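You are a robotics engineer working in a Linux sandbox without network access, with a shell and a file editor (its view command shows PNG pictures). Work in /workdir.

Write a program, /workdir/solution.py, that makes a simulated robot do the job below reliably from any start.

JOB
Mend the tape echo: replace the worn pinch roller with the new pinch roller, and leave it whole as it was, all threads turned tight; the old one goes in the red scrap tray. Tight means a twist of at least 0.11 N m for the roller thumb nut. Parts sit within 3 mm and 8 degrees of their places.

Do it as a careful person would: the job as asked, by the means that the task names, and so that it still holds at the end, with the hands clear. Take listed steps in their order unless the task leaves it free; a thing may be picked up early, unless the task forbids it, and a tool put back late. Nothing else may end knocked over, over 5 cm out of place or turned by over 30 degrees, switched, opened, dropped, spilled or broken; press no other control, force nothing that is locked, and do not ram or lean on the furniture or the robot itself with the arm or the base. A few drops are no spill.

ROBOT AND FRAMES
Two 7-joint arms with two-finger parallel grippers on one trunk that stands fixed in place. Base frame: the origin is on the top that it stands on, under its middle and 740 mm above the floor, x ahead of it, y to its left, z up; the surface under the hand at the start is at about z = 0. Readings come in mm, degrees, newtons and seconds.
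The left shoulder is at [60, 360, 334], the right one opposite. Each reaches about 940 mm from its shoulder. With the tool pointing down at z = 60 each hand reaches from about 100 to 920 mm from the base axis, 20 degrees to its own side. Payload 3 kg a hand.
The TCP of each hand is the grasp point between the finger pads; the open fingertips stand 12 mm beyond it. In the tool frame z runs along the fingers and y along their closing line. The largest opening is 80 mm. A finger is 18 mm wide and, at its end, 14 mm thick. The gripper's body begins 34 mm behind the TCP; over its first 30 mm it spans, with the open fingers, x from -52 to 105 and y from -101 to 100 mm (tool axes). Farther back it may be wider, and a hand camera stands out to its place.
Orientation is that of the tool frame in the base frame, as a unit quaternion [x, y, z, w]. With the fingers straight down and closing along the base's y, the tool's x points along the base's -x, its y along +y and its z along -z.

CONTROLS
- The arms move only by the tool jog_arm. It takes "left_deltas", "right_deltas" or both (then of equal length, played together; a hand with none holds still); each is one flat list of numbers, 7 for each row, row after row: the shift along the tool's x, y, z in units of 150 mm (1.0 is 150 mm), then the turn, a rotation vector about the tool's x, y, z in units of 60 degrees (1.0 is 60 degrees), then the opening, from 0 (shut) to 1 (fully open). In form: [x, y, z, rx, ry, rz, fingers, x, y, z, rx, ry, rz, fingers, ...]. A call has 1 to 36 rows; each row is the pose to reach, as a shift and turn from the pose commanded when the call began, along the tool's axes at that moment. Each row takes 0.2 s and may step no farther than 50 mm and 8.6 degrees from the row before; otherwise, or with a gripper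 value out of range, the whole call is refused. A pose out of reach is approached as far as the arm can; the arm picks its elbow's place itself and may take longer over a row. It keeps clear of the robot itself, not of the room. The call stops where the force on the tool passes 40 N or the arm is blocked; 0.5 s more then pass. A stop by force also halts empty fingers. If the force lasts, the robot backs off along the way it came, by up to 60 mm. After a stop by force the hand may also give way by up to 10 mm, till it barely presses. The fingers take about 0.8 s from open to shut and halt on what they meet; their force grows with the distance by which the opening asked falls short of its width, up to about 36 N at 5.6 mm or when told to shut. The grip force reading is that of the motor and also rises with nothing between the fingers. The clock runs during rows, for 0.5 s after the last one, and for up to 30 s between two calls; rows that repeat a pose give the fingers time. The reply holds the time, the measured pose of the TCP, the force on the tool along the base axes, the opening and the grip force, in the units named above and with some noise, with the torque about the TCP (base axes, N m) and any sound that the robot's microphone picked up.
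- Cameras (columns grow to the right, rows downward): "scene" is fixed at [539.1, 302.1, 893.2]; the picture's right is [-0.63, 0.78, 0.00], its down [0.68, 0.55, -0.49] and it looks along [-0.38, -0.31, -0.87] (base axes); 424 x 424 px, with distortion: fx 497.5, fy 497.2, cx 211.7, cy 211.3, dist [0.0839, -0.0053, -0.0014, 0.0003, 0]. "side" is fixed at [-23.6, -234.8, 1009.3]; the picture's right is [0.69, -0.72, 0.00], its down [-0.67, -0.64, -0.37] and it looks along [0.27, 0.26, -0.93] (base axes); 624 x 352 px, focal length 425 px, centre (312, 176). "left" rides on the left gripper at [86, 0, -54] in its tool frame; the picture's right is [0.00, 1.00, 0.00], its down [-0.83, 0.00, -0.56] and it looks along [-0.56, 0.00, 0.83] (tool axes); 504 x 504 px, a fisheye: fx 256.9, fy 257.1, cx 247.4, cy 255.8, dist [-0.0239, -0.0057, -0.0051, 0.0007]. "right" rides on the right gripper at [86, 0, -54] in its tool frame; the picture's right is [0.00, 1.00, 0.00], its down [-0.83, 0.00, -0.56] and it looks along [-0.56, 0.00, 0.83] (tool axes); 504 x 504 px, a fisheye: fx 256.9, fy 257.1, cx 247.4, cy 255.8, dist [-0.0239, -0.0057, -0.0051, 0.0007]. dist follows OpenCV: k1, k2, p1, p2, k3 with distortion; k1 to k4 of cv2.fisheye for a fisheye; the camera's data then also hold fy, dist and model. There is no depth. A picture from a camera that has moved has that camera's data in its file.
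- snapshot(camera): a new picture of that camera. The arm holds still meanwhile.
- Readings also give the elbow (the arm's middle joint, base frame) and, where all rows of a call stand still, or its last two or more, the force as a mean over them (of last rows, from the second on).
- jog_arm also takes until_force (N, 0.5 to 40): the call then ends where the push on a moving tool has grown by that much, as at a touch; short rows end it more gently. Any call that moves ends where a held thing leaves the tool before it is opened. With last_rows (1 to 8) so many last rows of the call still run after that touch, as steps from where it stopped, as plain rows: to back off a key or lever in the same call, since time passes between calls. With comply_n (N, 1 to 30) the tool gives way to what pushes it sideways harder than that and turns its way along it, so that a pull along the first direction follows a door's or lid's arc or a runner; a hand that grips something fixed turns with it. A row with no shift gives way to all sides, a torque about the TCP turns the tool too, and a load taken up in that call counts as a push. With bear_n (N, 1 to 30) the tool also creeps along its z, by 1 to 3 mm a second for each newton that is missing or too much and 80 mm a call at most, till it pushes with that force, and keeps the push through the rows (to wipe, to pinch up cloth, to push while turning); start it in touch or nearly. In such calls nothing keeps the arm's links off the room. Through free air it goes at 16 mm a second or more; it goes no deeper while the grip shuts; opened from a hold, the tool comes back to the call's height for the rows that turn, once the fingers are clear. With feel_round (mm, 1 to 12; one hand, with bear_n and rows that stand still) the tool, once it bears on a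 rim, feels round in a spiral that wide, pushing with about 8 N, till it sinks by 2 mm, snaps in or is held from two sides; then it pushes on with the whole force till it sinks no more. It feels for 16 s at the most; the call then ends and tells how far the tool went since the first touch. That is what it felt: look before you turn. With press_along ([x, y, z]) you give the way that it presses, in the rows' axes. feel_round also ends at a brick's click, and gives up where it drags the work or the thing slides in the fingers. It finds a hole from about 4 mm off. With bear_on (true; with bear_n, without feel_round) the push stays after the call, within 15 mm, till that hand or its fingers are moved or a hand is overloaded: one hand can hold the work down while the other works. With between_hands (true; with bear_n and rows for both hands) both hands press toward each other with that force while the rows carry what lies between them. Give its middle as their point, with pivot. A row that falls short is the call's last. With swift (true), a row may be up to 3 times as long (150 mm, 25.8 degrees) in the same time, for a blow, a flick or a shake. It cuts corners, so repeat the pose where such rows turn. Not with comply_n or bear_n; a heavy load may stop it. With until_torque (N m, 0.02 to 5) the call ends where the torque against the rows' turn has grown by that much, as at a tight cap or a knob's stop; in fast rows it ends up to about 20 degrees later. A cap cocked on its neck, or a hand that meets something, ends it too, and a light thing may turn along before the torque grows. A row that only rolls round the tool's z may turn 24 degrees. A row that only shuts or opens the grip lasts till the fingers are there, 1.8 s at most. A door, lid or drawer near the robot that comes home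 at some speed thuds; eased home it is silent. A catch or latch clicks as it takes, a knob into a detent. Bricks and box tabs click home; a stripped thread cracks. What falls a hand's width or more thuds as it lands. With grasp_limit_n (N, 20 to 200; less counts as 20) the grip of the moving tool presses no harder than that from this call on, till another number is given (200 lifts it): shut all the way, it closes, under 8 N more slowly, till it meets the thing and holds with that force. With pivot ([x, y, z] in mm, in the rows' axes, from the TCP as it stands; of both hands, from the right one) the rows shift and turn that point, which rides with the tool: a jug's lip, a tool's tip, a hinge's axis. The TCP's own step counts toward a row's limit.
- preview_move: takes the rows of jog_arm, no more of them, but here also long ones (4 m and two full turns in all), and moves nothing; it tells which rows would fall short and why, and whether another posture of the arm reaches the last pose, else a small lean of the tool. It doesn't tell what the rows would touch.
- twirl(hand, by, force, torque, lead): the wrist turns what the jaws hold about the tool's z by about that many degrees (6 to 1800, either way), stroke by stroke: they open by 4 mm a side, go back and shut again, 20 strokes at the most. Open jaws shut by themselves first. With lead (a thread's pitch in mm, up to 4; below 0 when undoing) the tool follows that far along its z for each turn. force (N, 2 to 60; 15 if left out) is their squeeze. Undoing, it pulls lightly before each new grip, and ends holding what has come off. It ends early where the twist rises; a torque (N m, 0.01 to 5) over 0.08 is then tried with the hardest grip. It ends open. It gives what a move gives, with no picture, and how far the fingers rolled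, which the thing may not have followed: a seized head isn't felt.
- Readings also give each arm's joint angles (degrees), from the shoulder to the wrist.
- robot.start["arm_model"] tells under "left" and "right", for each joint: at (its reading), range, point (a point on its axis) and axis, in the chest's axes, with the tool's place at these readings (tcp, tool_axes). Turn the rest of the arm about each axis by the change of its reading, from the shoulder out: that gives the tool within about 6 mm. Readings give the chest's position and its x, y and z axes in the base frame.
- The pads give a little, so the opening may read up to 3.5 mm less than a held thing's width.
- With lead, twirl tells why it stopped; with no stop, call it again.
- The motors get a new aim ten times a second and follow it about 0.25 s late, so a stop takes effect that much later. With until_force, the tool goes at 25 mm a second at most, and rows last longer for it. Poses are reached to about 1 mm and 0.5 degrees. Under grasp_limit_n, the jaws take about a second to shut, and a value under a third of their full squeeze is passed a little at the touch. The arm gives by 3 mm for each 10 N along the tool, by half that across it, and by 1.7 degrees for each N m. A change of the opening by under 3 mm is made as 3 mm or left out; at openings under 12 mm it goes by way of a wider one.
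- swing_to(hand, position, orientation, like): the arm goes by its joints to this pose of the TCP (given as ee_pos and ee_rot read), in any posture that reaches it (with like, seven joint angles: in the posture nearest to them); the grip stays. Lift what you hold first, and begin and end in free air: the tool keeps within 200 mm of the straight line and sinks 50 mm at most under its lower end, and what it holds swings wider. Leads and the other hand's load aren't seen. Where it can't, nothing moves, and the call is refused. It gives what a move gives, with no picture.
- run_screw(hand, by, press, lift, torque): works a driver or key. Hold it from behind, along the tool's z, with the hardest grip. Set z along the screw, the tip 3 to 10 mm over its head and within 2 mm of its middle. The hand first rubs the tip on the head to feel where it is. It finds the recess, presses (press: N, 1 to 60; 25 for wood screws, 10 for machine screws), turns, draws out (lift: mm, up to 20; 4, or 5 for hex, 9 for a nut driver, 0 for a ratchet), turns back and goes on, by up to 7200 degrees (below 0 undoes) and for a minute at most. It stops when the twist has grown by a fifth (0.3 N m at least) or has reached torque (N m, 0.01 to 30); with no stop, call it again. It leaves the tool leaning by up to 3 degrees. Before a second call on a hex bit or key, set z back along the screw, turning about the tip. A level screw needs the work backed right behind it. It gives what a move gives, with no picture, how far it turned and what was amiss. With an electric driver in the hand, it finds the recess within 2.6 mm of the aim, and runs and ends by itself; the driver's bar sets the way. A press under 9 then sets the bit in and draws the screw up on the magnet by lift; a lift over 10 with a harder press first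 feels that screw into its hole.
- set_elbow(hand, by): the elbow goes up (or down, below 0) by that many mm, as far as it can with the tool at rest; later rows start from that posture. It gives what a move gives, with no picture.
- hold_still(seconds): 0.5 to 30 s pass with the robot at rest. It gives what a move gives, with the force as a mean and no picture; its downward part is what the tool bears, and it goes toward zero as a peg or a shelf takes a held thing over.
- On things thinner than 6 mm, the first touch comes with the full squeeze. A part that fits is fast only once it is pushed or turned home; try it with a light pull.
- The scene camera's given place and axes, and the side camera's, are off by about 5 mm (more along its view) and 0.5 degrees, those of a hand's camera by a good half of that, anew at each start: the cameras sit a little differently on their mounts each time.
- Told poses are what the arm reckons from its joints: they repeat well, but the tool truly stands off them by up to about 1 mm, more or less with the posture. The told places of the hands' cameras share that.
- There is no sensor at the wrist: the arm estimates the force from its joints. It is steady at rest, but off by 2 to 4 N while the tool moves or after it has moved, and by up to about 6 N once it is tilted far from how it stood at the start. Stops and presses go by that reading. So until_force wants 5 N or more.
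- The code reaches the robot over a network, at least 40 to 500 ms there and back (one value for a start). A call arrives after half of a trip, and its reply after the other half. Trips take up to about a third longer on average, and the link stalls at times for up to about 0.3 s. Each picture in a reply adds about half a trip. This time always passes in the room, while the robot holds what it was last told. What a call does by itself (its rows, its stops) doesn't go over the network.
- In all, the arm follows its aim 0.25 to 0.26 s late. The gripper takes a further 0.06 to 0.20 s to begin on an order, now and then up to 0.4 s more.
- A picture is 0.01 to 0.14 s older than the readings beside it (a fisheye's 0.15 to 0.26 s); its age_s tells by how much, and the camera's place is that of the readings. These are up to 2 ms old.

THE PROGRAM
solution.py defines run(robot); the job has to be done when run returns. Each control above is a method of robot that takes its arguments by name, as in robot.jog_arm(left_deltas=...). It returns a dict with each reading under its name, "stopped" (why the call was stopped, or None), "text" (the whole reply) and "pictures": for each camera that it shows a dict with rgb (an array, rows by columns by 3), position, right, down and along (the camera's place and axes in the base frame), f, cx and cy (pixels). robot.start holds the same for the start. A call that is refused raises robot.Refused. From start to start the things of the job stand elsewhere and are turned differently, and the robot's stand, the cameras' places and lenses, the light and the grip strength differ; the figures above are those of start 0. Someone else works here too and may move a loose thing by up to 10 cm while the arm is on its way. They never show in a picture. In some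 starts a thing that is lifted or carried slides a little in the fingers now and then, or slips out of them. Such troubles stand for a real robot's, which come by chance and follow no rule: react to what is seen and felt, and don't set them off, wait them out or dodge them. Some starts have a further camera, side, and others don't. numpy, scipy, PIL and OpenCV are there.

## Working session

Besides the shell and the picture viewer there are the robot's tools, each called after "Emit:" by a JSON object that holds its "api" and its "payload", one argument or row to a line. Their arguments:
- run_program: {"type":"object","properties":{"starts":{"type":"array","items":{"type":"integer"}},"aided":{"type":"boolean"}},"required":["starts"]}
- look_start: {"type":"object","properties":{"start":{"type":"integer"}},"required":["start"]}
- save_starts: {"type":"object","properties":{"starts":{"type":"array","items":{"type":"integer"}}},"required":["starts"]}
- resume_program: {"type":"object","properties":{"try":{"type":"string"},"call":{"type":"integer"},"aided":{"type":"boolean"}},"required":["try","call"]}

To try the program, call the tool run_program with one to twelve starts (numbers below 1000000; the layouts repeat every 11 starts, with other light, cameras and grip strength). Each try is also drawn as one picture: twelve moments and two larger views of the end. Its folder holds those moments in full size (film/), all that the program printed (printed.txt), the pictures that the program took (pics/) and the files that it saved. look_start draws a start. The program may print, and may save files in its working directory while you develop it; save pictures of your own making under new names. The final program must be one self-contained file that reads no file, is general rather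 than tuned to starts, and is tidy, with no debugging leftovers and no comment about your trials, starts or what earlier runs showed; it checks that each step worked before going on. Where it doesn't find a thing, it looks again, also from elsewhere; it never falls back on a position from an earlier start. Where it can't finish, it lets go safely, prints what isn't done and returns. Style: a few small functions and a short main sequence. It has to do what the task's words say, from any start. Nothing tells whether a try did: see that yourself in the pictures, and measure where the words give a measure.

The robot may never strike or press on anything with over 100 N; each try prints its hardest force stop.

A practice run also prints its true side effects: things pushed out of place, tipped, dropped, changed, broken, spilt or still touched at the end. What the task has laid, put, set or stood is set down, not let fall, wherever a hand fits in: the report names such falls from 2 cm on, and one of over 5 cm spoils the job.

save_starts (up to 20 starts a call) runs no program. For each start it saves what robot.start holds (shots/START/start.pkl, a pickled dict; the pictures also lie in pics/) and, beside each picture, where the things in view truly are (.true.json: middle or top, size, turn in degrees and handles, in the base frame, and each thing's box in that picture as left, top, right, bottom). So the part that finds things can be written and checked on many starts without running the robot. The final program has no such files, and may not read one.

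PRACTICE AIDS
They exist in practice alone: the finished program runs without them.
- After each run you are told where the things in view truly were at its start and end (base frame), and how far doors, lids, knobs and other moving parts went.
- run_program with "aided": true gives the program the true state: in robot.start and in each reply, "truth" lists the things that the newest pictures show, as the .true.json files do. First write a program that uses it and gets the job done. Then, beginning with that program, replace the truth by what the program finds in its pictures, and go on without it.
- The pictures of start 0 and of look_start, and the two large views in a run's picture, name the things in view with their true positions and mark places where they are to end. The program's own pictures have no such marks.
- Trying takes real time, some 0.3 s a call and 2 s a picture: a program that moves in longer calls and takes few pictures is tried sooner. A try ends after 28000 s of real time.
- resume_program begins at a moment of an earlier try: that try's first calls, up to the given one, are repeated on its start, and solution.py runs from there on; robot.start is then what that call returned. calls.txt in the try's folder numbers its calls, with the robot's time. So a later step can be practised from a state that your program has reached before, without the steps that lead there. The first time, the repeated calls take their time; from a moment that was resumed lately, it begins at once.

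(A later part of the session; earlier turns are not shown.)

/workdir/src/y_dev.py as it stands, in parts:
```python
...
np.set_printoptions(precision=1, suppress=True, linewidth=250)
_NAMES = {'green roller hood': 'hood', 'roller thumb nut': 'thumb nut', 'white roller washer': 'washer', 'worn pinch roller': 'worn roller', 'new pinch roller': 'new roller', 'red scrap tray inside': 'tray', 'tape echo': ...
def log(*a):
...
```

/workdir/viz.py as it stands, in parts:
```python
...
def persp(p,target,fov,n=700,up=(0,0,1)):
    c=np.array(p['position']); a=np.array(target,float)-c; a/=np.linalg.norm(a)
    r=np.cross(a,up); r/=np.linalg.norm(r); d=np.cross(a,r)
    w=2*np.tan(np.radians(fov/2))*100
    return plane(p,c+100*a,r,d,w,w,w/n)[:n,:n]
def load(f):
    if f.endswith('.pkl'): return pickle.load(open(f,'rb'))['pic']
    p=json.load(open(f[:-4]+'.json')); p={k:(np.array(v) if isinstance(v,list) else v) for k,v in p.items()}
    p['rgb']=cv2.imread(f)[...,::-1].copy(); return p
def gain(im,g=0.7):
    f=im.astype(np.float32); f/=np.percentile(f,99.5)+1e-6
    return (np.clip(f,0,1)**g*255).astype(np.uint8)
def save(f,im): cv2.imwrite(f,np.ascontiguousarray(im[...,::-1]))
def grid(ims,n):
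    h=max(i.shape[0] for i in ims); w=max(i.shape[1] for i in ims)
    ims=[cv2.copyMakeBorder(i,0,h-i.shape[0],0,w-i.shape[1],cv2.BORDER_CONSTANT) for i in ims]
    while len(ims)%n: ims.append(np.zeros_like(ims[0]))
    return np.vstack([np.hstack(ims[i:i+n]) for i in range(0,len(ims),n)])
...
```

```bash
cd /workdir/runs; echo ---26; grep -n "twirl\|feel\|shift" 010_start26/log.txt | cut -c1-330; echo ---33; grep -n "new roller" 010_start33/log.txt | cut -c1-200 | head -20; awk '/find.*new roller/{c++} c>=1 && c<=3' 010_start33/log.txt | cut -c1-280 | head -30
```

```text
---26
99:79 t156 _run_module_as_main>_run_code>bring>unscrew twirl r {'by': -1800, 'lead': -1.0, 'force': 30} [265.9   0.1 116.9] y-71.0 p0.3 op 37.4 g 0.1 F [-1.2, -0.2, 0.0] q [ -15   12   70  152  -27   26 -209] {'fingers rolled': -990.0} 
101:80 t230 _run_module_as_main>_run_code>bring>unscrew twirl r {'by': -1800, 'lead': -1.0, 'force': 30} [266.    0.3 120.6] y-69.6 p0.6 op 37.4 g 0.0 F [-0.4, 0.5, 0.2] q [ -18   12   74  152  -29   27 -209] {'fingers rolled': -900.0} 
103:81 t261 _run_module_as_main>_run_code>bring>unscrew twirl r {'by': -1800, 'lead': -1.0, 'force': 30} [265.7   0.4 127.2] y-69.3 p0.7 op 23.4 g 27.8 F [-1.2, 0.0, 0.4] q [ -26   16   80  152  -34   30 -206] {'fingers rolled': -360.0} it has come off its thread and is still held
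265:shift [ 0.5  0.5 -0.4]
276:216 t437 _run_module_as_main>_run_code>bring>slide_on jog_a r {'right_deltas': 5, 'bear_n': 8, 'feel_round': 4} [266.   -0.2  89.7] y41.9 p0.4 op 37.1 g 37.1 F [-0.3, 0.5, -0.7] q [ 23  10  34 153 -18  19  31] {'the right tool went since the first touch': [0.3, -0.9, 0.0]} stopped in row 5 (right hand): it sank and bears aga
300:shift [-1.1  0.1  0.6]
308:240 t464 _run_module_as_main>_run_code>bring>slide_on jog_a r {'right_deltas': 5, 'bear_n': 8, 'feel_round': 4} [266.6   1.1 105. ] y23.8 p-0.1 op 25.2 g 36.9 F [1.1, -0.6, -0.6] q [ 22   7  36 153 -11  21  44] {'the right tool went since the first touch': [0.4, 0.6, -0.1]} stopped in row 5 (right hand): it sank and bears ag
330:shift [-0.3  0.5  0.4]
338:260 t489 _run_module_as_main>_run_code>bring>slide_on jog_a r {'right_deltas': 5, 'bear_n': 8, 'feel_round': 4} [265.5  -0.  113.2] y17.9 p0.4 op 23.4 g 37.1 F [-0.6, -0.2, 0.8] q [ 23   5  36 154  -8  22  48] {'the right tool went since the first touch': [-0.3, -1.1, 0.0]} stopped in row 5 (right hand): it sank and bears ag
341:261 t549 _run_module_as_main>_run_code>bring>screw_tight twirl r {'by': 1800, 'lead': 1.0, 'force': 20, 'torque': 0.16} [266.   -0.1 113.5] y-33.0 p0.3 op 37.8 g 0.0 F [-0.5, 0.3, 1.0] q [ 34   4  25 154  -6  22  97] {'fingers rolled': 950.0} 
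345:262 t610 _run_module_as_main>_run_code>bring>screw_tight twirl r {'by': 1800, 'lead': 1.0, 'force': 20, 'torque': 0.16} [265.7  -0.  113.3] y-33.8 p0.6 op 37.8 g 0.1 F [-0.8, 0.5, 0.5] q [ 37   4  23 154  -6  22  99] {'fingers rolled': 900.0} 
349:263 t671 _run_module_as_main>_run_code>bring>screw_tight twirl r {'by': 1800, 'lead': 1.0, 'force': 20, 'torque': 0.16} [265.6   0.  114.2] y-33.7 p1.3 op 37.8 g 0.0 F [0.2, 0.5, 0.4] q [ 37   4  22 154  -7  22 100] {'fingers rolled': 900.0} 
352:264 t732 _run_module_as_main>_run_code>bring>screw_tight twirl r {'by': 1800, 'lead': 1.0, 'force': 20, 'torque': 0.16} [265.7   0.5 115.6] y-34.1 p1.2 op 37.8 g 0.0 F [-0.9, 0.1, 0.4] q [ 37   4  23 154  -7  23 100] {'fingers rolled': 900.0} 
356:265 t793 _run_module_as_main>_run_code>bring>screw_tight twirl r {'by': 1800, 'lead': 1.0, 'force': 20, 'torque': 0.16} [265.3   0.6 116.5] y-34.4 p0.9 op 37.8 g 0.0 F [-1.2, 0.6, 0.2] q [ 36   4  24 153  -6  24  99] {'fingers rolled': 900.0} 
360:266 t854 _run_module_as_main>_run_code>bring>screw_tight twirl r {'by': 1800, 'lead': 1.0, 'force': 20, 'torque': 0.16} [265.2   0.5 117.1] y-34.6 p0.9 op 37.8 g 0.0 F [-0.5, 0.3, 0.7] q [ 36   4  24 153  -6  24  99] {'fingers rolled': 900.0} 
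364:267 t915 _run_module_as_main>_run_code>bring>screw_tight twirl r {'by': 1800, 'lead': 1.0, 'force': 20, 'torque': 0.16} [265.3   0.5 118. ] y-34.7 p0.4 op 37.8 g 0.0 F [-1.2, 0.7, 0.1] q [ 35   4  24 153  -4  24  98] {'fingers rolled': 900.0} 
368:268 t976 _run_module_as_main>_run_code>bring>screw_tight twirl r {'by': 1800, 'lead': 1.0, 'force': 20, 'torque': 0.16} [266.1   0.1 117.7] y-35.3 p-0.0 op 36.7 g 0.1 F [-0.7, 0.1, -0.6] q [ 36   4  24 153  -3  24  98] {'fingers rolled': 900.0} 
371:269 t989 _run_module_as_main>_run_code>bring>screw_tight twirl r {'by': 40, 'lead': 1.0, 'force': 20, 'torque': 0.16} [265.9   0.1 117.2] y-14.2 p-0.5 op 37.1 g 0.0 F [-0.2, 0.5, 0.7] q [ 34   4  25 153  -3  24  77] {'fingers rolled': 40.0} 
374:270 t1002 _run_module_as_main>_run_code>bring>screw_tight twirl r {'by': 40, 'lead': 1.0, 'force': 20, 'torque': 0.16} [265.7   0.2 116.6] y-9.3 p-0.5 op 38.9 g 0.2 F [-0.9, 0.3, -0.7] q [ 34   4  26 153  -4  24  72] {'fingers rolled': 40.0} 
376:271 t1015 _run_module_as_main>_run_code>bring>screw_tight twirl r {'by': 40, 'lead': 1.0, 'force': 20, 'torque': 0.16} [266.1   0.1 116.3] y-4.4 p-0.4 op 38.9 g 0.1 F [-0.6, 0.9, -0.6] q [ 34   4  26 153  -4  24  67] {'fingers rolled': 40.0} 
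378:272 t1028 _run_module_as_main>_run_code>bring>screw_tight twirl r {'by': 40, 'lead': 1.0, 'force': 20, 'torque': 0.16} [265.9   0.  116. ] y16.7 p-0.6 op 39.2 g 0.1 F [0.0, -0.5, -1.1] q [ 32   4  27 153  -4  24  46] {'fingers rolled': 40.0} 
---33
2:      T new roller [260.0, -285.0, 8.0] yaw 143.0 tilt 0 [0.0, 16.0]
212:      T new roller [204.0, -296.0, 8.0] yaw 142.0 tilt 0 [0.0, 16.0]
213:166 snap left _run_code>bring>take>find ('find', 'new roller', array([ 260., -285.,    0.,    0.]), array([ 175., -135.,  -12.]))
219:172 snap left _run_code>bring>take>find ('find', 'new roller', array([ 204., -296.,    0.,    0.]), array([ 175., -135.,  -12.]))
226:      T new roller [205.0, -296.0, 8.0] yaw 141.0 tilt 1 [0.0, 16.0]
228:      T new roller [203.0, -297.0, 8.0] yaw 134.0 tilt 0 [0.0, 16.0]
231:182 snap left _run_module_as_main>_run_code>bring>find ('find', 'new roller', array([ 175., -135.,   76.,  -12.]), array([ 175., -135.,  -12.]))
240:191 snap left _run_code>bring>take>find ('find', 'new roller', array([ 203., -297.,    0.,    0.]), array([ 175., -135.,  -12.]))
257:208 snap left _run_code>bring>take>find ('find', 'new roller', array([ 203., -297.,    0.,    0.]), array([ 175., -135.,  -12.]))
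271:222 snap left _run_code>bring>take>find ('find', 'new roller', array([ 203., -297.,    0.,    0.]), array([ 175., -135.,  -12.]))
288:239 snap left _run_code>bring>take>find ('find', 'new roller', array([ 203., -297.,    0.,    0.]), array([ 175., -135.,  -12.]))
305:256 snap left _run_code>bring>take>find ('find', 'new roller', array([ 203., -297.,    0.,    0.]), array([ 175., -135.,  -12.]))
320:271 snap left _run_code>bring>take>find ('find', 'new roller', array([ 203., -297.,    0.,    0.]), array([ 175., -135.,  -12.]))
335:286 snap left _run_code>bring>take>find ('find', 'new roller', array([ 203., -297.,    0.,    0.]), array([ 175., -135.,  -12.]))
349:300 snap left _run_code>bring>take>find ('find', 'new roller', array([ 203., -297.,    0.,    0.]), array([ 175., -135.,  -12.]))
166 snap left _run_code>bring>take>find ('find', 'new roller', array([ 260., -285.,    0.,    0.]), array([ 175., -135.,  -12.]))
167 preview {'left_deltas': 9} left hand would fall short: row 5, 6 (row 5: the arm would meet the robot's body; short by 93.0 mm and 0.0 degrees; another posture of the arm reaches the last pose)
168 preview {'left_deltas': 9} ok
169 t418 bring>take>travel>follow jog_a l {'left_deltas': 7} [ 260.2 -284.9  144.5] y126.1 p-0.1 op 51.3 g 0.1 F [1.5, -0.2, -1.6] q [  51   38   26   97  -20   50 -149]  
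170 t423 bring>take>travel>follow jog_a l {'left_deltas': 15} [ 204.  -295.9  145.1] y-131.8 p-0.2 op 51.3 g 0.1 F [1.4, 0.3, -0.4] q [ 26  63  69  94 -62  70 -22]  
171 t428 take>travel>lower>follow jog_a l {'left_deltas': 21, 'until_force': 12} [ 204.6 -296.5   44. ] y-132.1 p-0.2 op 51.3 g 0.0 F [-1.2, -0.8, -0.5] q [ 30  70  61  92 -68  62 -21]  
172 snap left _run_code>bring>take>find ('find', 'new roller', array([ 204., -296.,    0.,    0.]), array([ 175., -135.,  -12.]))
173 t429 bring>take>settle>follow jog_a l {'left_deltas': 1} [ 203.7 -296.2   44.5] y-132.1 p0.3 op 51.3 g 0.0 F [0.1, 0.7, -0.5] q [ 30  70  61  92 -68  62 -21]  
174 t430 bring>take>settle>follow jog_a l {'left_deltas': 1} [ 203.7 -296.1   44.4] y-132.1 p0.3 op 51.3 g 0.2 F [0.2, 0.8, -0.5] q [ 30  70  61  92 -68  62 -21]  
175 t431 bring>take>settle>follow jog_a l {'left_deltas': 1} [ 204.2 -295.1   43.2] y-132.1 p-0.2 op 51.3 g 0.1 F [0.1, -0.3, -0.2] q [ 30  70  61  92 -68  62 -21]  
176 t431 bring>take>settle>follow jog_a l {'left_deltas': 1} [ 204.1 -296.    43.4] y-132.1 p-0.2 op 51.3 g 0.0 F [1.1, -0.3, 0.9] q [ 30  70  61  92 -68  62 -21]  
177 t433 bring>take>lower>follow jog_a l {'left_deltas': 6, 'until_force': 12} [ 204.4 -296.6   14.5] y-131.8 p-0.0 op 51.3 g 0.2 F [0.8, 0.0, -1.0] q [ 31  73  59  91 -71  60 -20]  
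178 t434 bring>take>grip>follow jog_a l {'left_deltas': 2} [ 204.5 -296.4   14.3] y-131.8 p-0.0 op 36.4 g 35.9 F [0.8, -0.2, -0.9] q [ 31  73  59  91 -71  60 -20]  
      T new roller [205.0, -296.0, 8.0] yaw 141.0 tilt 1 [0.0, 16.0]
179 t436 bring>slide_on>travel>follow jog_a l {'left_deltas': 9} [ 203.7 -296.1  110.9] y-131.8 p0.1 op 0.0 g 28.0 F [0.8, 0.6, -1.6] q [ 27  65  66  94 -65  66 -21]  stopped in row 7 (left hand): the held thing left the tool; the commanded pose is now the measured one
      T new roller [203.0, -297.0, 8.0] yaw 134.0 tilt 0 [0.0, 16.0]
180 t437 bring>let_go>grip>follow jog_a l {'left_deltas': 2} [ 203.7 -296.2  110.8] y-131.8 p0.1 op 50.7 g 0.1 F [2.1, -0.4, -1.8] q [ 27  65  66  94 -64  66 -21]  
181 t438 _run_code>bring>let_go>follow jog_a l {'left_deltas': 3} [ 203.8 -296.3  141. ] y-131.8 p0.1 op 50.7 g 0.0 F [-0.5, 1.2, -2.4] q [ 26  62  68  94 -62  68 -22]  
182 snap left _run_module_as_main>_run_code>bring>find ('find', 'new roller', array([ 175., -135.,   76.,  -12.]), array([ 175., -135.,  -12.]))
183 preview {'left_deltas': 7} left hand would fall short: row 3, 4 (row 3: the arm would meet the robot's body; short by 94.0 mm and 0.0 degrees; another posture of the arm reaches the last pose)
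184 preview {'left_deltas': 7} left hand would fall short: row 3, 4 (row 3: the arm would meet the robot's body; short by 93.0 mm and 0.0 degrees; another posture of the arm reaches the last pose)
185 preview {'left_deltas': 9} left hand would fall short: row 3, 4 (row 3: the arm would meet the robot's body; short by 94.0 mm and 0.0 degrees; another posture of the arm reaches the last pose)
186 preview {'left_deltas': 9} left hand would fall short: row 3, 4 (row 3: the arm would meet the robot's body; short by 93.0 mm and 0.0 degrees; another posture of the arm reaches the last pose)
187 preview {'left_deltas': 9} ok
188 t441 bring>take>travel>follow jog_a l {'left_deltas': 1} [ 203.6 -296.1  145.4] y-131.8 p0.1 op 50.7 g 0.0 F [-1.6, 0.1, -3.3] q [ 26  62  68  94 -62  69 -22]  
189 t442 bring>take>travel>follow jog_a l {'left_deltas': 3} [ 202.6 -297.6  144.7] y-138.1 p14.9 op 50.7 g 0.0 F [1.6, 1.1, -0.4] q [ 17  68  73 100 -63  57 -31]  
190 t447 take>travel>lower>follow jog_a l {'left_deltas': 20, 'until_force': 12} [ 203.3 -297.2   45. ] y-138.0 p14.7 op 50.7 g 0.1 F [1.4, -0.6, 0.2] q [ 21  75  64  98 -69  50 -30]  
```

```bash
cd /workdir/runs; sed -n '95,112p;316,352p' 010_start26/log.txt | sed 's/_run_module_as_main>//; s/_run_code>//' | cut -c1-250
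```

```text
76 t86 bring>take>settle>follow jog_a r {'right_deltas': 1} [265.9   1.  141. ] y18.2 p0.1 op 39.2 g 0.0 F [-0.5, -0.5, 0.0] q [ 31  -1  29 154   2  27  41]  
77 t88 bring>take>lower>follow jog_a r {'right_deltas': 6, 'until_force': 12} [265.7   0.7 114.2] y18.2 p0.1 op 39.2 g 0.1 F [-0.4, 0.2, 0.8] q [ 31   4  28 153  -6  23  46]  
78 t89 bring>take>grip>follow jog_a r {'right_deltas': 2} [265.8   0.4 114.3] y18.1 p0.1 op 23.4 g 36.7 F [0.5, -0.6, 0.6] q [ 31   4  28 154  -6  23  47]  
      T thumb nut [266.0, 1.0, 107.0] yaw -74.0 tilt 0 [101.0, 113.0]
79 t156 bring>unscrew twirl r {'by': -1800, 'lead': -1.0, 'force': 30} [265.9   0.1 116.9] y-71.0 p0.3 op 37.4 g 0.1 F [-1.2, -0.2, 0.0] q [ -15   12   70  152  -27   26 -209] {'fingers rolled': -990.0} 
      T thumb nut [266.0, 1.0, 110.0] yaw -161.0 tilt 0 [104.0, 116.0]
80 t230 bring>unscrew twirl r {'by': -1800, 'lead': -1.0, 'force': 30} [266.    0.3 120.6] y-69.6 p0.6 op 37.4 g 0.0 F [-0.4, 0.5, 0.2] q [ -18   12   74  152  -29   27 -209] {'fingers rolled': -900.0} 
      T thumb nut [266.0, 1.0, 112.0] yaw 20.0 tilt 0 [106.0, 118.0]
81 t261 bring>unscrew twirl r {'by': -1800, 'lead': -1.0, 'force': 30} [265.7   0.4 127.2] y-69.3 p0.7 op 23.4 g 27.8 F [-1.2, 0.0, 0.4] q [ -26   16   80  152  -34   30 -206] {'fingers rolled': -360.0} it has come off its thread and is still held
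      T thumb nut [266.0, 1.0, 118.0] yaw 21.0 tilt 1 [112.0, 125.0]
82 t262 bring>set_down>travel>follow jog_a r {'right_deltas': 2} [265.1   0.4 145.7] y-69.3 p0.7 op 23.4 g 36.7 F [-0.6, 1.2, -0.6] q [ -36   20   91  151  -37   35 -204]  
      T thumb nut [265.0, 0.0, 137.0] yaw 20.0 tilt 1 [130.0, 143.0]
83 t265 bring>set_down>travel>follow jog_a r {'right_deltas': 22} [291.4  12.2 144.5] y-156.3 p0.3 op 0.0 g 28.8 F [-0.9, 0.5, 0.3] q [ -17    7   74  149  -13   30 -136]  stopped in row 14 (right hand): the held thing left the tool; the commanded po
      T thumb nut [297.0, 25.0, 74.0] yaw 104.0 tilt 180 [68.0, 80.0]
84 t266 bring>let_go>grip>follow jog_a r {'right_deltas': 2} [291.4  12.2 144.4] y-156.3 p0.3 op 38.2 g 0.0 F [-1.0, 0.6, 0.3] q [ -17    7   74  149  -13   30 -136]  
85 t267 bring>let_go>follow jog_a r {'right_deltas': 3} [291.3  12.4 171.5] y-156.3 p0.3 op 38.2 g 0.1 F [-0.5, -0.3, 0.5] q [ -16   -8   75  148   15   35 -156]  
86 snap right bring>find ('find', 'thumb nut', array([346.4,  37.5,  72. ,  15. ]), array([266.,   1.,  15.]))
87 preview {'right_deltas': 6} ok
246 t470 bring>take>travel>follow jog_a r {'right_deltas': 3} [345.7  37.9 145.7] y17.8 p-0.1 op 37.1 g 0.0 F [0.0, 0.6, -0.3] q [ 20  10  33 139 -10  33  44]  
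247 t472 take>travel>lower>follow jog_a r {'right_deltas': 7, 'until_force': 12} [345.9  38.1 111.2] y17.8 p-0.1 op 37.1 g 0.1 F [-0.5, 0.9, 0.1] q [ 22  16  30 139 -16  29  48]  
248 snap right bring>take>find ('find', 'thumb nut', array([346.,  38.,  72.,   0.]), array([266.,   1.,  15.]))
249 t472 bring>take>settle>follow jog_a r {'right_deltas': 1} [345.8  38.2 111.5] y17.9 p0.1 op 37.1 g 0.0 F [-1.0, 1.4, -0.1] q [ 22  16  30 139 -16  28  48]  
250 t474 bring>take>lower>follow jog_a r {'right_deltas': 6, 'until_force': 12} [345.9  38.   85.1] y17.9 p0.0 op 37.1 g 0.1 F [-0.2, 1.0, 0.2] q [ 25  20  27 138 -21  25  51]  
251 t475 bring>take>grip>follow jog_a r {'right_deltas': 2} [345.9  38.   85.2] y17.9 p0.0 op 23.4 g 37.3 F [-0.4, 0.9, 0.4] q [ 25  20  27 138 -21  25  51]  
      T thumb nut [346.0, 38.0, 78.0] yaw 109.0 tilt 180 [72.0, 84.0]
252 t476 bring>slide_on>travel>follow jog_a r {'right_deltas': 4} [345.5  37.9 145.3] y17.9 p-0.2 op 23.4 g 36.6 F [0.0, 0.3, -0.4] q [ 21  10  33 139 -11  33  44]  
      T thumb nut [346.0, 38.0, 138.0] yaw 109.0 tilt 179 [132.0, 144.0]
253 t478 bring>slide_on>travel>follow jog_a r {'right_deltas': 3} [266.3   0.8 144.9] y18.3 p0.2 op 23.4 g 36.8 F [0.5, 0.6, -0.8] q [ 23  -2  38 154   2  28  40]  
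      T thumb nut [266.0, 1.0, 138.0] yaw 110.0 tilt 179 [131.0, 144.0]
254 t478 slide_on>travel>lower>follow jog_a r {'right_deltas': 1, 'until_force': 12} [266.3   0.5 144.1] y17.8 p0.2 op 23.4 g 36.5 F [-1.3, 0.4, 0.7] q [ 23  -2  38 154   2  28  41]  
      T thumb nut [266.0, 1.0, 137.0] yaw 109.0 tilt 179 [131.0, 143.0]
255 snap right bring>slide_on>slide_in_hand ('held', 'thumb nut', None, array([266.,   1.,  15.]))
shift [-0.3  0.5  0.4]
256 t479 bring>slide_on>settle>follow jog_a r {'right_deltas': 1} [266.3   0.6 144.1] y17.9 p0.2 op 23.4 g 36.7 F [-1.3, 0.4, 0.6] q [ 23  -2  38 154   2  28  41]  
257 t480 bring>slide_on>settle>follow jog_a r {'right_deltas': 1} [265.6   1.6 143. ] y17.9 p-0.0 op 23.4 g 36.7 F [-1.3, 0.4, -0.6] q [ 23  -2  38 154   3  27  40]  
      T thumb nut [266.0, 2.0, 136.0] yaw 109.0 tilt 180 [130.0, 142.0]
258 t481 bring>slide_on>settle>follow jog_a r {'right_deltas': 1} [266.2   1.1 143.8] y18.3 p-0.2 op 23.4 g 36.5 F [-0.4, -0.1, -0.1] q [ 23  -2  38 153   2  28  40]  
      T thumb nut [266.0, 1.0, 136.0] yaw 109.0 tilt 180 [130.0, 143.0]
259 t482 bring>slide_on>lower>follow jog_a r {'right_deltas': 4, 'until_force': 6} [265.2   1.3 126.4] y18.2 p-0.2 op 23.4 g 36.8 F [-0.4, 0.3, 0.4] q [ 22   2  38 153  -3  25  44]  
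      T thumb nut [265.0, 1.0, 119.0] yaw 109.0 tilt 180 [113.0, 125.0]
260 t489 bring>slide_on jog_a r {'right_deltas': 5, 'bear_n': 8, 'feel_round': 4} [265.5  -0.  113.2] y17.9 p0.4 op 23.4 g 37.1 F [-0.6, -0.2, 0.8] q [ 23   5  36 154  -8  22  48] {'the right tool went since the first touch': [-0.3, -1.1, 0.0]} stopp
      T new roller [266.0, 1.0, 84.0] yaw 173.0 tilt 0 [76.0, 92.0]
      T thumb nut [266.0, 0.0, 106.0] yaw 109.0 tilt 180 [100.0, 112.0]
261 t549 bring>screw_tight twirl r {'by': 1800, 'lead': 1.0, 'force': 20, 'torque': 0.16} [266.   -0.1 113.5] y-33.0 p0.3 op 37.8 g 0.0 F [-0.5, 0.3, 1.0] q [ 34   4  25 154  -6  22  97] {'fingers rolled': 950.0} 
      T new roller [266.0, 1.0, 84.0] yaw 172.0 tilt 0 [76.0, 92.0]
      T washer [265.0, 0.0, 96.0] yaw -70.0 tilt 0 [92.0, 100.0]
      T thumb nut [266.0, 0.0, 106.0] yaw -123.0 tilt 180 [100.0, 112.0]
262 t610 bring>screw_tight twirl r {'by': 1800, 'lead': 1.0, 'force': 20, 'torque': 0.16} [265.7  -0.  113.3] y-33.8 p0.6 op 37.8 g 0.1 F [-0.8, 0.5, 0.5] q [ 37   4  23 154  -6  22  99] {'fingers rolled': 900.0} 
      T new roller [266.0, 1.0, 84.0] yaw 171.0 tilt 0 [76.0, 92.0]
      T washer [265.0, 0.0, 96.0] yaw -73.0 tilt 0 [92.0, 100.0]
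      T thumb nut [266.0, 0.0, 106.0] yaw 56.0 tilt 180 [100.0, 112.0]
263 t671 bring>screw_tight twirl r {'by': 1800, 'lead': 1.0, 'force': 20, 'torque': 0.16} [265.6   0.  114.2] y-33.7 p1.3 op 37.8 g 0.0 F [0.2, 0.5, 0.4] q [ 37   4  22 154  -7  22 100] {'fingers rolled': 900.0} 
      T washer [265.0, 1.0, 96.0] yaw -74.0 tilt 0 [92.0, 100.0]
      T thumb nut [266.0, 0.0, 106.0] yaw -123.0 tilt 180 [100.0, 112.0]
264 t732 bring>screw_tight twirl r {'by': 1800, 'lead': 1.0, 'force': 20, 'torque': 0.16} [265.7   0.5 115.6] y-34.1 p1.2 op 37.8 g 0.0 F [-0.9, 0.1, 0.4] q [ 37   4  23 154  -7  23 100] {'fingers rolled': 900.0} 
```

```bash
cd /workdir/runs; for s in 22 23 24 27 28 30 31 32; do echo == $s; grep  "twirl\|feel_r\|heard\|left the tool" 010_start$s/log.txt | sed 's/_run_module_as_main>//; s/_run_code>//; s/q \[[^]]*\]//; s/F \[[^]]*\]//; s/the [a-z]* tool went since the first touch//; s/.left_deltas.: 5, .bear_n.: 8, .feel_round.: 4/feel/; s/stopped in row 5 ([a-z]* hand)://; s/; the commanded.*//' | cut -c1-190; done
```

```text
== 22
65 t85 bring>set_down>travel>follow jog_a l {'left_deltas': 5} [ 180.8 -136.1  205.1] y-0.0 p-0.0 op 21.4 g 31.1   {'heard': 'pop'} 
83 t179 bring>unscrew twirl l {'by': -1800, 'lead': -1.0, 'force': 30} [ 174.1 -134.9  117.5] y23.4 p-0.4 op 37.4 g 0.1   {'fingers rolled': -751.0} 
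84 t252 bring>unscrew twirl l {'by': -1800, 'lead': -1.0, 'force': 30} [ 174.1 -134.9  119.7] y23.7 p0.1 op 37.4 g 0.1   {'fingers rolled': -900.0} 
85 t296 bring>unscrew twirl l {'by': -1800, 'lead': -1.0, 'force': 30} [ 174.  -135.3  125.7] y23.9 p0.4 op 23.4 g 31.0   {'fingers rolled': -540.0} it has come off its thread and is still h
186 t449 bring>slide_on jog_a l {feel} [ 174.1 -134.7   89.9] y138.6 p-0.3 op 37.4 g 31.5   {'': [-0.5, 0.4, 0.0]}  it sank and bears again, or is held from two sides
205 t473 bring>slide_on jog_a l {feel} [ 174.5 -134.9  105.5] y155.8 p-0.1 op 25.3 g 31.0   {'': [-0.1, 0.9, -16.1]}  it sank and bears again, or is held from two sides
229 t504 bring>slide_on jog_a l {feel} [ 174.5 -135.   119.7] y162.2 p0.0 op 25.0 g 30.8   {'': [-0.8, 0.3, -0.2]}  it sank and bears again, or is held from two sides
230 t567 bring>screw_tight twirl l {'by': 1800, 'lead': 1.0, 'force': 20, 'torque': 0.16} [ 174.2 -135.   118.4] y51.6 p-0.0 op 39.7 g 0.0   {'fingers rolled': 1010.0} 
231 t628 bring>screw_tight twirl l {'by': 1800, 'lead': 1.0, 'force': 20, 'torque': 0.16} [ 173.9 -135.   117.4] y50.3 p0.6 op 37.8 g 0.0   {'fingers rolled': 900.0} 
232 t663 bring>screw_tight twirl l {'by': 1800, 'lead': 1.0, 'force': 20, 'torque': 0.16} [ 174.3 -134.5  117.6] y-131.0 p-0.5 op 37.8 g 0.0   {'fingers rolled': 223.0} the twist at the wris
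233 t675 bring>screw_tight twirl l {'by': 40, 'lead': 1.0, 'force': 20, 'torque': 0.16} [ 174.5 -134.5  117.4] y-134.3 p-0.4 op 37.8 g 0.1   {'fingers rolled': 2.0} the twist at the wrist ro
257 t724 bring>slide_on jog_a l {feel} [ 179.9 -138.7  138. ] y178.4 p-0.2 op 21.4 g 31.4   {'': [-1.2, -1.7, -0.4]} 
== 23
67 t78 bring>set_down>travel>follow jog_a r {'right_deltas': 5} [247.2 -44.  205.2] y17.8 p-0.2 op 21.1 g 43.7   {'heard': 'pop'} 
85 t165 bring>unscrew twirl r {'by': -1800, 'lead': -1.0, 'force': 30} [242.5 -45.1 116.5] y-112.2 p0.2 op 37.7 g 0.0   {'fingers rolled': -950.0} 
86 t239 bring>unscrew twirl r {'by': -1800, 'lead': -1.0, 'force': 30} [242.3 -45.6 119.1] y-112.4 p0.1 op 37.4 g 0.0   {'fingers rolled': -900.0} 
87 t270 bring>unscrew twirl r {'by': -1800, 'lead': -1.0, 'force': 30} [242.6 -45.7 125.1] y-112.4 p-0.2 op 23.7 g 26.3   {'fingers rolled': -360.0} it has come off its thread and is still h
207 t438 bring>slide_on jog_a r {'right_deltas': 5, 'bear_n': 8, 'feel_round': 4} [242.9 -45.5  90. ] y42.7 p0.3 op 37.0 g 43.9   {'': [0.4, -0.9, 0.0]}  it sank and bears again, or is held 
229 t465 bring>slide_on jog_a r {'right_deltas': 5, 'bear_n': 8, 'feel_round': 4} [242.8 -45.5 106.3] y24.1 p-0.1 op 25.2 g 44.0   {'': [0.6, -0.1, 0.1]}  it sank and bears again, or is held
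248 t486 bring>slide_on jog_a r {'right_deltas': 5, 'bear_n': 8, 'feel_round': 4} [242.4 -45.4 120.5] y24.1 p0.4 op 23.3 g 43.7   {'': [0.0, -0.1, 0.0]}  it sank and bears again, or is held 
249 t549 bring>screw_tight twirl r {'by': 1800, 'lead': 1.0, 'force': 20, 'torque': 0.16} [242.4 -45.2 117.8] y-46.5 p0.7 op 37.7 g 0.1   {'fingers rolled': 970.0} 
250 t613 bring>screw_tight twirl r {'by': 1800, 'lead': 1.0, 'force': 20, 'torque': 0.16} [241.3 -45.2 116.3] y-87.0 p0.1 op 37.7 g 0.1   {'fingers rolled': 940.0} 
251 t650 bring>screw_tight twirl r {'by': 1800, 'lead': 1.0, 'force': 20, 'torque': 0.16} [242.4 -45.3 115.1] y72.0 p-0.0 op 37.7 g 0.0   {'fingers rolled': 249.0} the twist at the wrist ros
252 t663 bring>screw_tight twirl r {'by': 40, 'lead': 1.0, 'force': 20, 'torque': 0.16} [242.4 -45.1 114.9] y70.3 p0.0 op 37.7 g 0.1   {'fingers rolled': 2.0} the twist at the wrist rose to 
273 t703 bring>slide_on jog_a r {'right_deltas': 5, 'bear_n': 8, 'feel_round': 4} [249.9 -43.2 137.8] y6.1 p0.1 op 21.1 g 43.7   {'': [1.8, -0.1, -0.9]} 
== 24
67 t85 bring>set_down>travel>follow jog_a r {'right_deltas': 5} [261.5  38.6 205.8] y6.0 p0.2 op 21.2 g 34.9   {'heard': 'pop'} 
86 t183 bring>unscrew twirl r {'by': -1800, 'lead': -1.0, 'force': 30} [256.2  38.2 118.3] y-62.5 p-0.1 op 36.5 g 0.1   {'fingers rolled': -1011.0} 
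87 t257 bring>unscrew twirl r {'by': -1800, 'lead': -1.0, 'force': 30} [256.4  37.9 120.5] y-62.3 p-0.2 op 37.4 g 0.0   {'fingers rolled': -900.0} 
88 t288 bring>unscrew twirl r {'by': -1800, 'lead': -1.0, 'force': 30} [255.9  37.6 126.2] y-62.0 p-0.2 op 23.5 g 27.3   {'fingers rolled': -360.0} it has come off its thread and is still he
229 t476 bring>slide_on jog_a r {'right_deltas': 5, 'bear_n': 8, 'feel_round': 4} [256.4  38.9  89.4] y30.4 p-0.1 op 37.0 g 35.0   {'': [0.2, 0.6, -0.1]}  it sank and bears again, or is held
249 t503 bring>slide_on jog_a r {'right_deltas': 5, 'bear_n': 8, 'feel_round': 4} [255.8  37.5 104.6] y18.2 p0.1 op 25.3 g 35.1   {'': [0.2, -1.1, 0.1]}  it sank and bears again, or is held 
270 t529 bring>slide_on jog_a r {'right_deltas': 5, 'bear_n': 8, 'feel_round': 4} [255.8  38.1 123.7] y11.8 p-0.1 op 23.4 g 35.0   {'': [0.0, 0.0, 0.0]}  it sank and bears again, or is held 
271 t590 bring>screw_tight twirl r {'by': 1800, 'lead': 1.0, 'force': 20, 'torque': 0.16} [256.2  38.  120.3] y-19.1 p-0.1 op 37.6 g 0.1   {'fingers rolled': 930.0} 
272 t651 bring>screw_tight twirl r {'by': 1800, 'lead': 1.0, 'force': 20, 'torque': 0.16} [255.9  38.1 117.1] y-29.8 p0.4 op 37.6 g 0.1   {'fingers rolled': 910.0} 
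273 t688 bring>screw_tight twirl r {'by': 1800, 'lead': 1.0, 'force': 20, 'torque': 0.16} [256.1  38.1 115.8] y61.6 p0.1 op 37.7 g 0.1   {'fingers rolled': 325.0} the twist at the wrist rose
274 t700 bring>screw_tight twirl r {'by': 40, 'lead': 1.0, 'force': 20, 'torque': 0.16} [256.2  38.2 115.6] y58.9 p-0.0 op 37.6 g 0.2   {'fingers rolled': 2.0} the twist at the wrist rose to
292 t733 bring>slide_on jog_a r {'right_deltas': 5, 'bear_n': 8, 'feel_round': 4} [261.5  38.6 135.9] y5.8 p0.0 op 21.2 g 34.9   {'': [-0.4, -0.6, -1.5], 'heard': 'snap'}  it sank and bears 
== 27
64 t76 bring>set_down>travel>follow jog_a l {'left_deltas': 5} [203.8 -99.3 204.9] y-41.9 p-0.1 op 21.2 g 37.9   {'heard': 'pop'} 
83 t170 bring>unscrew twirl l {'by': -1800, 'lead': -1.0, 'force': 30} [197.9 -99.8 115.4] y25.0 p0.2 op 37.6 g 0.1   {'fingers rolled': -750.0} 
84 t245 bring>unscrew twirl l {'by': -1800, 'lead': -1.0, 'force': 30} [198.8 -99.6 117.4] y25.3 p0.7 op 37.6 g 0.1   {'fingers rolled': -900.0} 
85 t291 bring>unscrew twirl l {'by': -1800, 'lead': -1.0, 'force': 30} [197.9 -99.7 124.2] y25.2 p0.3 op 23.5 g 28.4   {'fingers rolled': -540.0} it has come off its thread and is still held
182 t426 bring>slide_on jog_a l {feel} [198.6 -99.8  89. ] y-155.9 p0.1 op 36.4 g 38.1   {'': [-0.2, 0.3, -32.1]}  it sank and bears again, or is held from two sides
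202 t449 bring>slide_on jog_a l {feel} [ 199.1 -100.1  105.7] y-174.0 p0.5 op 25.2 g 37.8   {'': [0.8, -0.2, -16.0]}  it sank and bears again, or is held from two sides
220 t478 bring>slide_on jog_a l {feel} [197.8 -99.7 120. ] y-174.6 p0.0 op 23.5 g 37.7   {'': [0.0, 0.1, -0.6]}  it sank and bears again, or is held from two sides
221 t540 bring>screw_tight twirl l {'by': 1800, 'lead': 1.0, 'force': 20, 'torque': 0.16} [198.5 -99.9 115.9] y94.8 p0.6 op 37.7 g 0.1   {'fingers rolled': 990.0} 
222 t600 bring>screw_tight twirl l {'by': 1800, 'lead': 1.0, 'force': 20, 'torque': 0.16} [198.5 -99.3 114.5] y54.4 p0.6 op 37.7 g 0.0   {'fingers rolled': 940.0} 
223 t634 bring>screw_tight twirl l {'by': 1800, 'lead': 1.0, 'force': 20, 'torque': 0.16} [198.3 -99.9 113.2] y-127.4 p-0.7 op 37.7 g 0.0   {'fingers rolled': 223.0} the twist at the wrist r
224 t646 bring>screw_tight twirl l {'by': 40, 'lead': 1.0, 'force': 20, 'torque': 0.16} [198.4 -99.8 113.1] y-130.2 p-0.7 op 37.7 g 0.2   {'fingers rolled': 2.0} the twist at the wrist rose 
246 t695 bring>slide_on jog_a l {feel} [204.8 -99.4 136.8] y-89.5 p0.2 op 21.1 g 38.1   {'': [0.4, 1.5, -0.9]} 
== 28
65 t90 bring>set_down>travel>follow jog_a l {'left_deltas': 5} [186.2 -48.  204.7] y-12.0 p-0.2 op 21.1 g 32.4   {'heard': 'pop'} 
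84 t190 bring>unscrew twirl l {'by': -1800, 'lead': -1.0, 'force': 30} [181.2 -46.2 116.3] y18.5 p-0.1 op 37.4 g 0.0   {'fingers rolled': -751.0} 
85 t265 bring>unscrew twirl l {'by': -1800, 'lead': -1.0, 'force': 30} [181.6 -46.3 118.8] y19.2 p0.5 op 37.4 g 0.0   {'fingers rolled': -900.0} 
86 t309 bring>unscrew twirl l {'by': -1800, 'lead': -1.0, 'force': 30} [181.1 -46.4 124.9] y19.1 p0.2 op 23.7 g 32.2   {'fingers rolled': -540.0} it has come off its thread and is still held
190 t476 bring>slide_on jog_a l {feel} [180.9 -46.   89.9] y-41.9 p0.5 op 37.4 g 31.5   {'': [-0.2, 1.1, -23.8]}  it sank and bears again, or is held from two sides
213 t511 bring>slide_on jog_a l {feel} [181.  -46.3 105.1] y-17.9 p0.1 op 25.2 g 31.8   {'': [0.0, 0.6, -0.1]}  it sank and bears again, or is held from two sides
234 t542 bring>slide_on jog_a l {feel} [180.7 -46.5 120.3] y-18.1 p0.3 op 23.7 g 32.0   {'': [0.0, 0.0, 0.0]}  it sank and bears again, or is held from two sides
235 t605 bring>screw_tight twirl l {'by': 1800, 'lead': 1.0, 'force': 20, 'torque': 0.16} [181.8 -46.3 116.5] y50.4 p0.1 op 37.7 g 0.1   {'fingers rolled': 1190.0} 
236 t666 bring>screw_tight twirl l {'by': 1800, 'lead': 1.0, 'force': 20, 'torque': 0.16} [180.7 -45.7 113.1] y49.2 p-0.5 op 37.7 g 0.1   {'fingers rolled': 900.0} 
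237 t689 bring>screw_tight twirl l {'by': 1800, 'lead': 1.0, 'force': 20, 'torque': 0.16} [180.5 -46.1 113.2] y154.3 p-0.4 op 37.4 g 0.0   {'fingers rolled': 64.0} the twist at the wrist ros
238 t702 bring>screw_tight twirl l {'by': 40, 'lead': 1.0, 'force': 20, 'torque': 0.16} [181.1 -46.7 113. ] y154.5 p-0.4 op 38.5 g 0.0   {'fingers rolled': 0.0} the twist at the wrist rose t
257 t750 bring>slide_on jog_a l {feel} [188.7 -48.1 137.3] y175.1 p0.7 op 21.5 g 31.9   {'': [1.7, 0.3, -0.8]} 
== 30
65 t90 bring>set_down>travel>follow jog_a l {'left_deltas': 5} [230.3 -31.4 205.4] y-18.2 p-0.2 op 21.0 g 44.7   {'heard': 'pop'} 
84 t185 bring>unscrew twirl l {'by': -1800, 'lead': -1.0, 'force': 30} [224.5 -29.8 116.2] y22.7 p0.1 op 37.4 g 0.0   {'fingers rolled': -761.0} 
85 t261 bring>unscrew twirl l {'by': -1800, 'lead': -1.0, 'force': 30} [224.5 -29.9 118.4] y23.5 p0.3 op 37.4 g 0.1   {'fingers rolled': -900.0} 
86 t306 bring>unscrew twirl l {'by': -1800, 'lead': -1.0, 'force': 30} [225.  -30.1 124.3] y23.4 p0.2 op 23.4 g 25.9   {'fingers rolled': -540.0} it has come off its thread and is still held
191 t471 bring>slide_on jog_a l {feel} [223.5 -29.7  89.7] y6.5 p0.6 op 36.8 g 45.5   {'': [-0.8, 0.1, 0.2]}  it sank and bears again, or is held from two sides
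213 t500 bring>slide_on jog_a l {feel} [224.2 -30.2 105.1] y-6.0 p0.5 op 25.2 g 45.4   {'': [-0.9, -0.1, -16.5]}  it sank and bears again, or is held from two sides
232 t527 bring>slide_on jog_a l {feel} [224.8 -29.5 120.8] y-11.8 p0.4 op 23.4 g 45.4   {'': [0.0, 0.1, -0.1]}  it sank and bears again, or is held from two sides
233 t593 bring>screw_tight twirl l {'by': 1800, 'lead': 1.0, 'force': 20, 'torque': 0.16} [225.8 -28.9 116.8] y57.5 p-0.9 op 37.8 g 0.0   {'fingers rolled': 1190.0} 
234 t656 bring>screw_tight twirl l {'by': 1800, 'lead': 1.0, 'force': 20, 'torque': 0.16} [225.  -29.5 114.4] y56.5 p-1.1 op 37.8 g 0.1   {'fingers rolled': 900.0} 
235 t680 bring>screw_tight twirl l {'by': 1800, 'lead': 1.0, 'force': 20, 'torque': 0.16} [224.1 -29.9 113.6] y-138.5 p0.9 op 37.8 g 0.1   {'fingers rolled': 56.0} the twist at the wrist ros
236 t693 bring>screw_tight twirl l {'by': 40, 'lead': 1.0, 'force': 20, 'torque': 0.16} [224.2 -29.8 113.4] y-141.9 p0.8 op 37.8 g 0.0   {'fingers rolled': 2.0} the twist at the wrist rose t
260 t741 bring>slide_on jog_a l {feel} [230.  -30.6 137.2] y179.0 p-0.1 op 21.0 g 45.2   {'': [-0.7, 0.4, -0.2]} 
== 31
65 t82 bring>set_down>travel>follow jog_a l {'left_deltas': 5} [ 277.3 -214.7  204.7] y-174.0 p0.1 op 21.0 g 43.3   {'heard': 'pop'} 
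83 t177 bring>unscrew twirl l {'by': -1800, 'lead': -1.0, 'force': 30} [ 270.5 -216.2  116.9] y57.1 p-0.0 op 37.5 g 0.0   {'fingers rolled': -951.0} 
84 t239 bring>unscrew twirl l {'by': -1800, 'lead': -1.0, 'force': 30} [ 270.8 -215.9  118.8] y57.6 p0.5 op 37.5 g 0.0   {'fingers rolled': -720.0} 
85 t313 bring>unscrew twirl l {'by': -1800, 'lead': -1.0, 'force': 30} [ 271.4 -214.9  125.9] y57.4 p-0.1 op 23.4 g 28.6   {'fingers rolled': -900.0} it has come off its thread and is still 
188 t468 bring>slide_on jog_a l {feel} [ 270.1 -215.2   89.6] y6.5 p0.3 op 36.3 g 42.9   {'': [-0.4, 0.9, 0.0]}  it sank and bears again, or is held from two sides
209 t495 bring>slide_on jog_a l {feel} [ 269.8 -215.6  106.5] y0.2 p0.3 op 24.9 g 43.4   {'': [-0.8, 0.6, 0.0]}  it sank and bears again, or is held from two sides
227 t516 bring>slide_on jog_a l {feel} [ 271.3 -215.6  120.7] y6.0 p0.3 op 23.4 g 42.6   {'': [0.0, 0.0, 0.0]}  it sank and bears again, or is held from two sides
228 t582 bring>screw_tight twirl l {'by': 1800, 'lead': 1.0, 'force': 20, 'torque': 0.16} [ 271.5 -215.4  116.5] y64.5 p-0.5 op 37.8 g 0.0   {'fingers rolled': 1200.0} 
229 t644 bring>screw_tight twirl l {'by': 1800, 'lead': 1.0, 'force': 20, 'torque': 0.16} [ 271.5 -215.6  113.7] y63.9 p-0.6 op 37.8 g 0.2   {'fingers rolled': 900.0} 
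230 t669 bring>screw_tight twirl l {'by': 1800, 'lead': 1.0, 'force': 20, 'torque': 0.16} [ 271.2 -216.   113.8] y-122.0 p0.3 op 37.8 g 0.0   {'fingers rolled': 56.0} the twist at the wrist 
231 t681 bring>screw_tight twirl l {'by': 40, 'lead': 1.0, 'force': 20, 'torque': 0.16} [ 271.2 -216.   113.6] y-125.3 p0.3 op 37.8 g 0.1   {'fingers rolled': 2.0} the twist at the wrist ros
249 t708 bring>slide_on jog_a l {feel} [ 274.7 -212.9  139.1] y-174.4 p-0.3 op 21.0 g 43.3   {'': [-2.4, 2.6, 1.0]}  it sank and bears again, or is held from two sides
275 t760 bring>slide_on jog_a l {feel} [ 279.9 -214.3  138.1] y-177.9 p-0.2 op 21.3 g 42.8   {'': [2.2, 1.2, -0.6]} 
== 32
65 t100 bring>set_down>travel>follow jog_a l {'left_deltas': 5} [ 294.5 -164.9  205. ] y-156.3 p-0.0 op 21.1 g 44.3   {'heard': 'pop'} 
67 t103 bring>let_go>grip>follow jog_a l {'left_deltas': 2} [ 138.2 -165.6  205.2] y-156.3 p-0.0 op 36.3 g 0.2   {'heard': 'thud'} 
81 t186 bring>unscrew twirl l {'by': -1800, 'lead': -1.0, 'force': 30} [ 289.4 -166.2  118. ] y64.5 p0.4 op 37.4 g 0.2   {'fingers rolled': -940.0} 
82 t261 bring>unscrew twirl l {'by': -1800, 'lead': -1.0, 'force': 30} [ 289.4 -165.9  120.2] y64.7 p-0.1 op 37.4 g 0.1   {'fingers rolled': -900.0} 
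83 t293 bring>unscrew twirl l {'by': -1800, 'lead': -1.0, 'force': 30} [ 289.7 -166.4  125.3] y65.0 p-0.2 op 23.5 g 25.9   {'fingers rolled': -360.0} it has come off its thread and is still 
204 t502 bring>slide_on jog_a l {feel} [ 288.2 -166.7   89.6] y-131.5 p-0.1 op 37.2 g 43.8   {'': [-0.8, 0.5, 0.0]}  it sank and bears again, or is held from two sides
222 t528 bring>slide_on jog_a l {feel} [ 288.5 -167.   105.2] y-150.0 p0.2 op 25.1 g 44.1   {'': [-0.1, -0.1, -7.4]}  it sank and bears again, or is held from two sides
246 t562 bring>slide_on jog_a l {feel} [ 289.2 -166.3  120.2] y-150.2 p0.1 op 23.3 g 43.5   {'': [0.0, 0.0, 0.0]}  it sank and bears again, or is held from two sides
247 t626 bring>screw_tight twirl l {'by': 1800, 'lead': 1.0, 'force': 20, 'torque': 0.16} [ 288.8 -166.7  115.4] y69.1 p0.4 op 36.7 g 0.1   {'fingers rolled': 1040.0} 
248 t689 bring>screw_tight twirl l {'by': 1800, 'lead': 1.0, 'force': 20, 'torque': 0.16} [ 288.7 -166.7  113.2] y68.8 p0.7 op 37.6 g 0.1   {'fingers rolled': 900.0} 
249 t725 bring>screw_tight twirl l {'by': 1800, 'lead': 1.0, 'force': 20, 'torque': 0.16} [ 288.9 -167.   112.7] y-102.5 p-0.7 op 37.6 g 0.1   {'fingers rolled': 223.0} the twist at the wris
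250 t738 bring>screw_tight twirl l {'by': 40, 'lead': 1.0, 'force': 20, 'torque': 0.16} [ 288.8 -167.2  112.8] y-106.1 p-0.7 op 37.6 g 0.2   {'fingers rolled': 2.0} the twist at the wrist ro
271 t773 bring>slide_on jog_a l {feel} [ 293.2 -161.9  138.9] y-160.0 p-0.2 op 20.9 g 44.6   {'': [-1.3, 2.7, 1.0]}  it sank and bears again, or is held from two sides
```

```bash
cd /workdir; cat >> viz.py <<'E'
def rec(f):
    d=pickle.load(open(f,'rb')); p=d['pic']
    if 'png' in p: p['rgb']=cv2.imdecode(p.pop('png'),1)
    d['T']={t['name']:t for t in d.get('truth') or []}
    return d
E
grep -h "^shift" runs/010_*/log.txt | tr '\n' ' '; echo; grep "snap.*nut" runs/010_start26/log.txt | cut -c1-120;  grep "snap.*nut" runs/010_start23/log.txt | cut -c1-120
cat > tmp/v1.py <<'E'
import sys,glob; sys.path.insert(0,'/workdir')
from viz import *
ims=[]
for s in (26,23):
  n=0
  for f in sorted(glob.glob(f'runs/010_start{s}/p*.pkl')):
    d=rec(f)
    if d['note'] and len(d['note'])>1 and d['note'][1]=='thumb nut' and 'roller thumb nut' in d['T']:
        t=d['T']['roller thumb nut']; im=gain(persp(d['pic'],t['centre'],26,300)).copy(); cv2.putText(im,f"{s} {f[-7:-4]} tilt {t['tilt']}",(5,20),0,0.6,(255,255,0)); ims.append(im)
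save('tmp/a.png',grid(ims,6))
E
python tmp/v1.py
```

```text
shift [0.2 1.  0.3] shift [ 0.5  0.4 -0.3] shift [-0.2  0.2  0.7] shift [-0.5  0.8  0.1] shift [-0.3  0.1 -0.8] shift [ 0.  -0.2 -0.5] shift [0.4 0.1 0.2] shift [ 0.   0.3 -0.5] shift [ 0.5 -0.5  1.1] shift [-0.2 -0.1  1.3] shift [ 0.6 -0.3 -3.6] shift [0.  0.6 0.7] shift [ 0.5  0.5 -0.4] shift [-1.1  0.1  0.6] shift [-0.3  0.5  0.4] shift [ 0.4 -0.1  0.9] shift [-0.8  0.3 -0.5] shift [-0.2  0.3 -0.1] shift [-0.6  0.1  0.2] shift [-0.2  0.3 -0.5] shift [-0.3 -0.4 -0.2] shift [-1.1  0.3  0.4] shift [-0.1 -0.2  0. ] shift [0.8 0.  0.1] shift [1.1 0.2 0.4] shift [ 1.2  0.7 -0.8] shift [-0.2  0.3  0.8] shift [ 0.6 -0.2  0.6] shift [ 0.1 -0.2 -1.4] shift [ 1.1 -0.1  0.1] shift [ 0.6 -0.1  0.3] shift [-0.1 -0.2 -1. ] shift [-0.1 -0.2  0.4] shift [1.  0.2 0.2] shift [ 0.  -0.5  0.1] shift [-0.8 -0.7  0.3] 
75 snap right _run_code>bring>take>find ('find', 'thumb nut', array([266.2,   0.4, 101. ,  15. ]), array([266.2,   0.4, 
86 snap right _run_module_as_main>_run_code>bring>find ('find', 'thumb nut', array([346.4,  37.5,  72. ,  15. ]), array(
91 snap right _run_code>bring>take>find ('find', 'thumb nut', array([297.,  25.,  68.,   0.]), array([266.,   1.,  15.])
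102 snap right _run_module_as_main>_run_code>bring>find ('find', 'thumb nut', array([346.2,  38. ,  72. ,  15. ]), array
248 snap right _run_code>bring>take>find ('find', 'thumb nut', array([346.,  38.,  72.,   0.]), array([266.,   1.,  15.]
255 snap right _run_code>bring>slide_on>slide_in_hand ('held', 'thumb nut', None, array([266.,   1.,  15.]))
79 snap right _run_code>bring>take>find ('find', 'thumb nut', array([242.2, -45.7, 101. ,  16. ]), array([242.2, -45.7, 
96 snap right _run_module_as_main>_run_code>bring>find ('find', 'thumb nut', array([321.7,  -7.3,  72. ,  16. ]), array(
237 snap right _run_code>bring>take>find ('find', 'thumb nut', array([321.,  -7.,  72.,   0.]), array([242., -45.,  16.]
244 snap right _run_code>bring>slide_on>slide_in_hand ('held', 'thumb nut', None, array([242., -45.,  16.]))
255 snap right _run_module_as_main>_run_code>bring>find ('find', 'thumb nut', array([242., -45., 101.,  16.]), array([24
```

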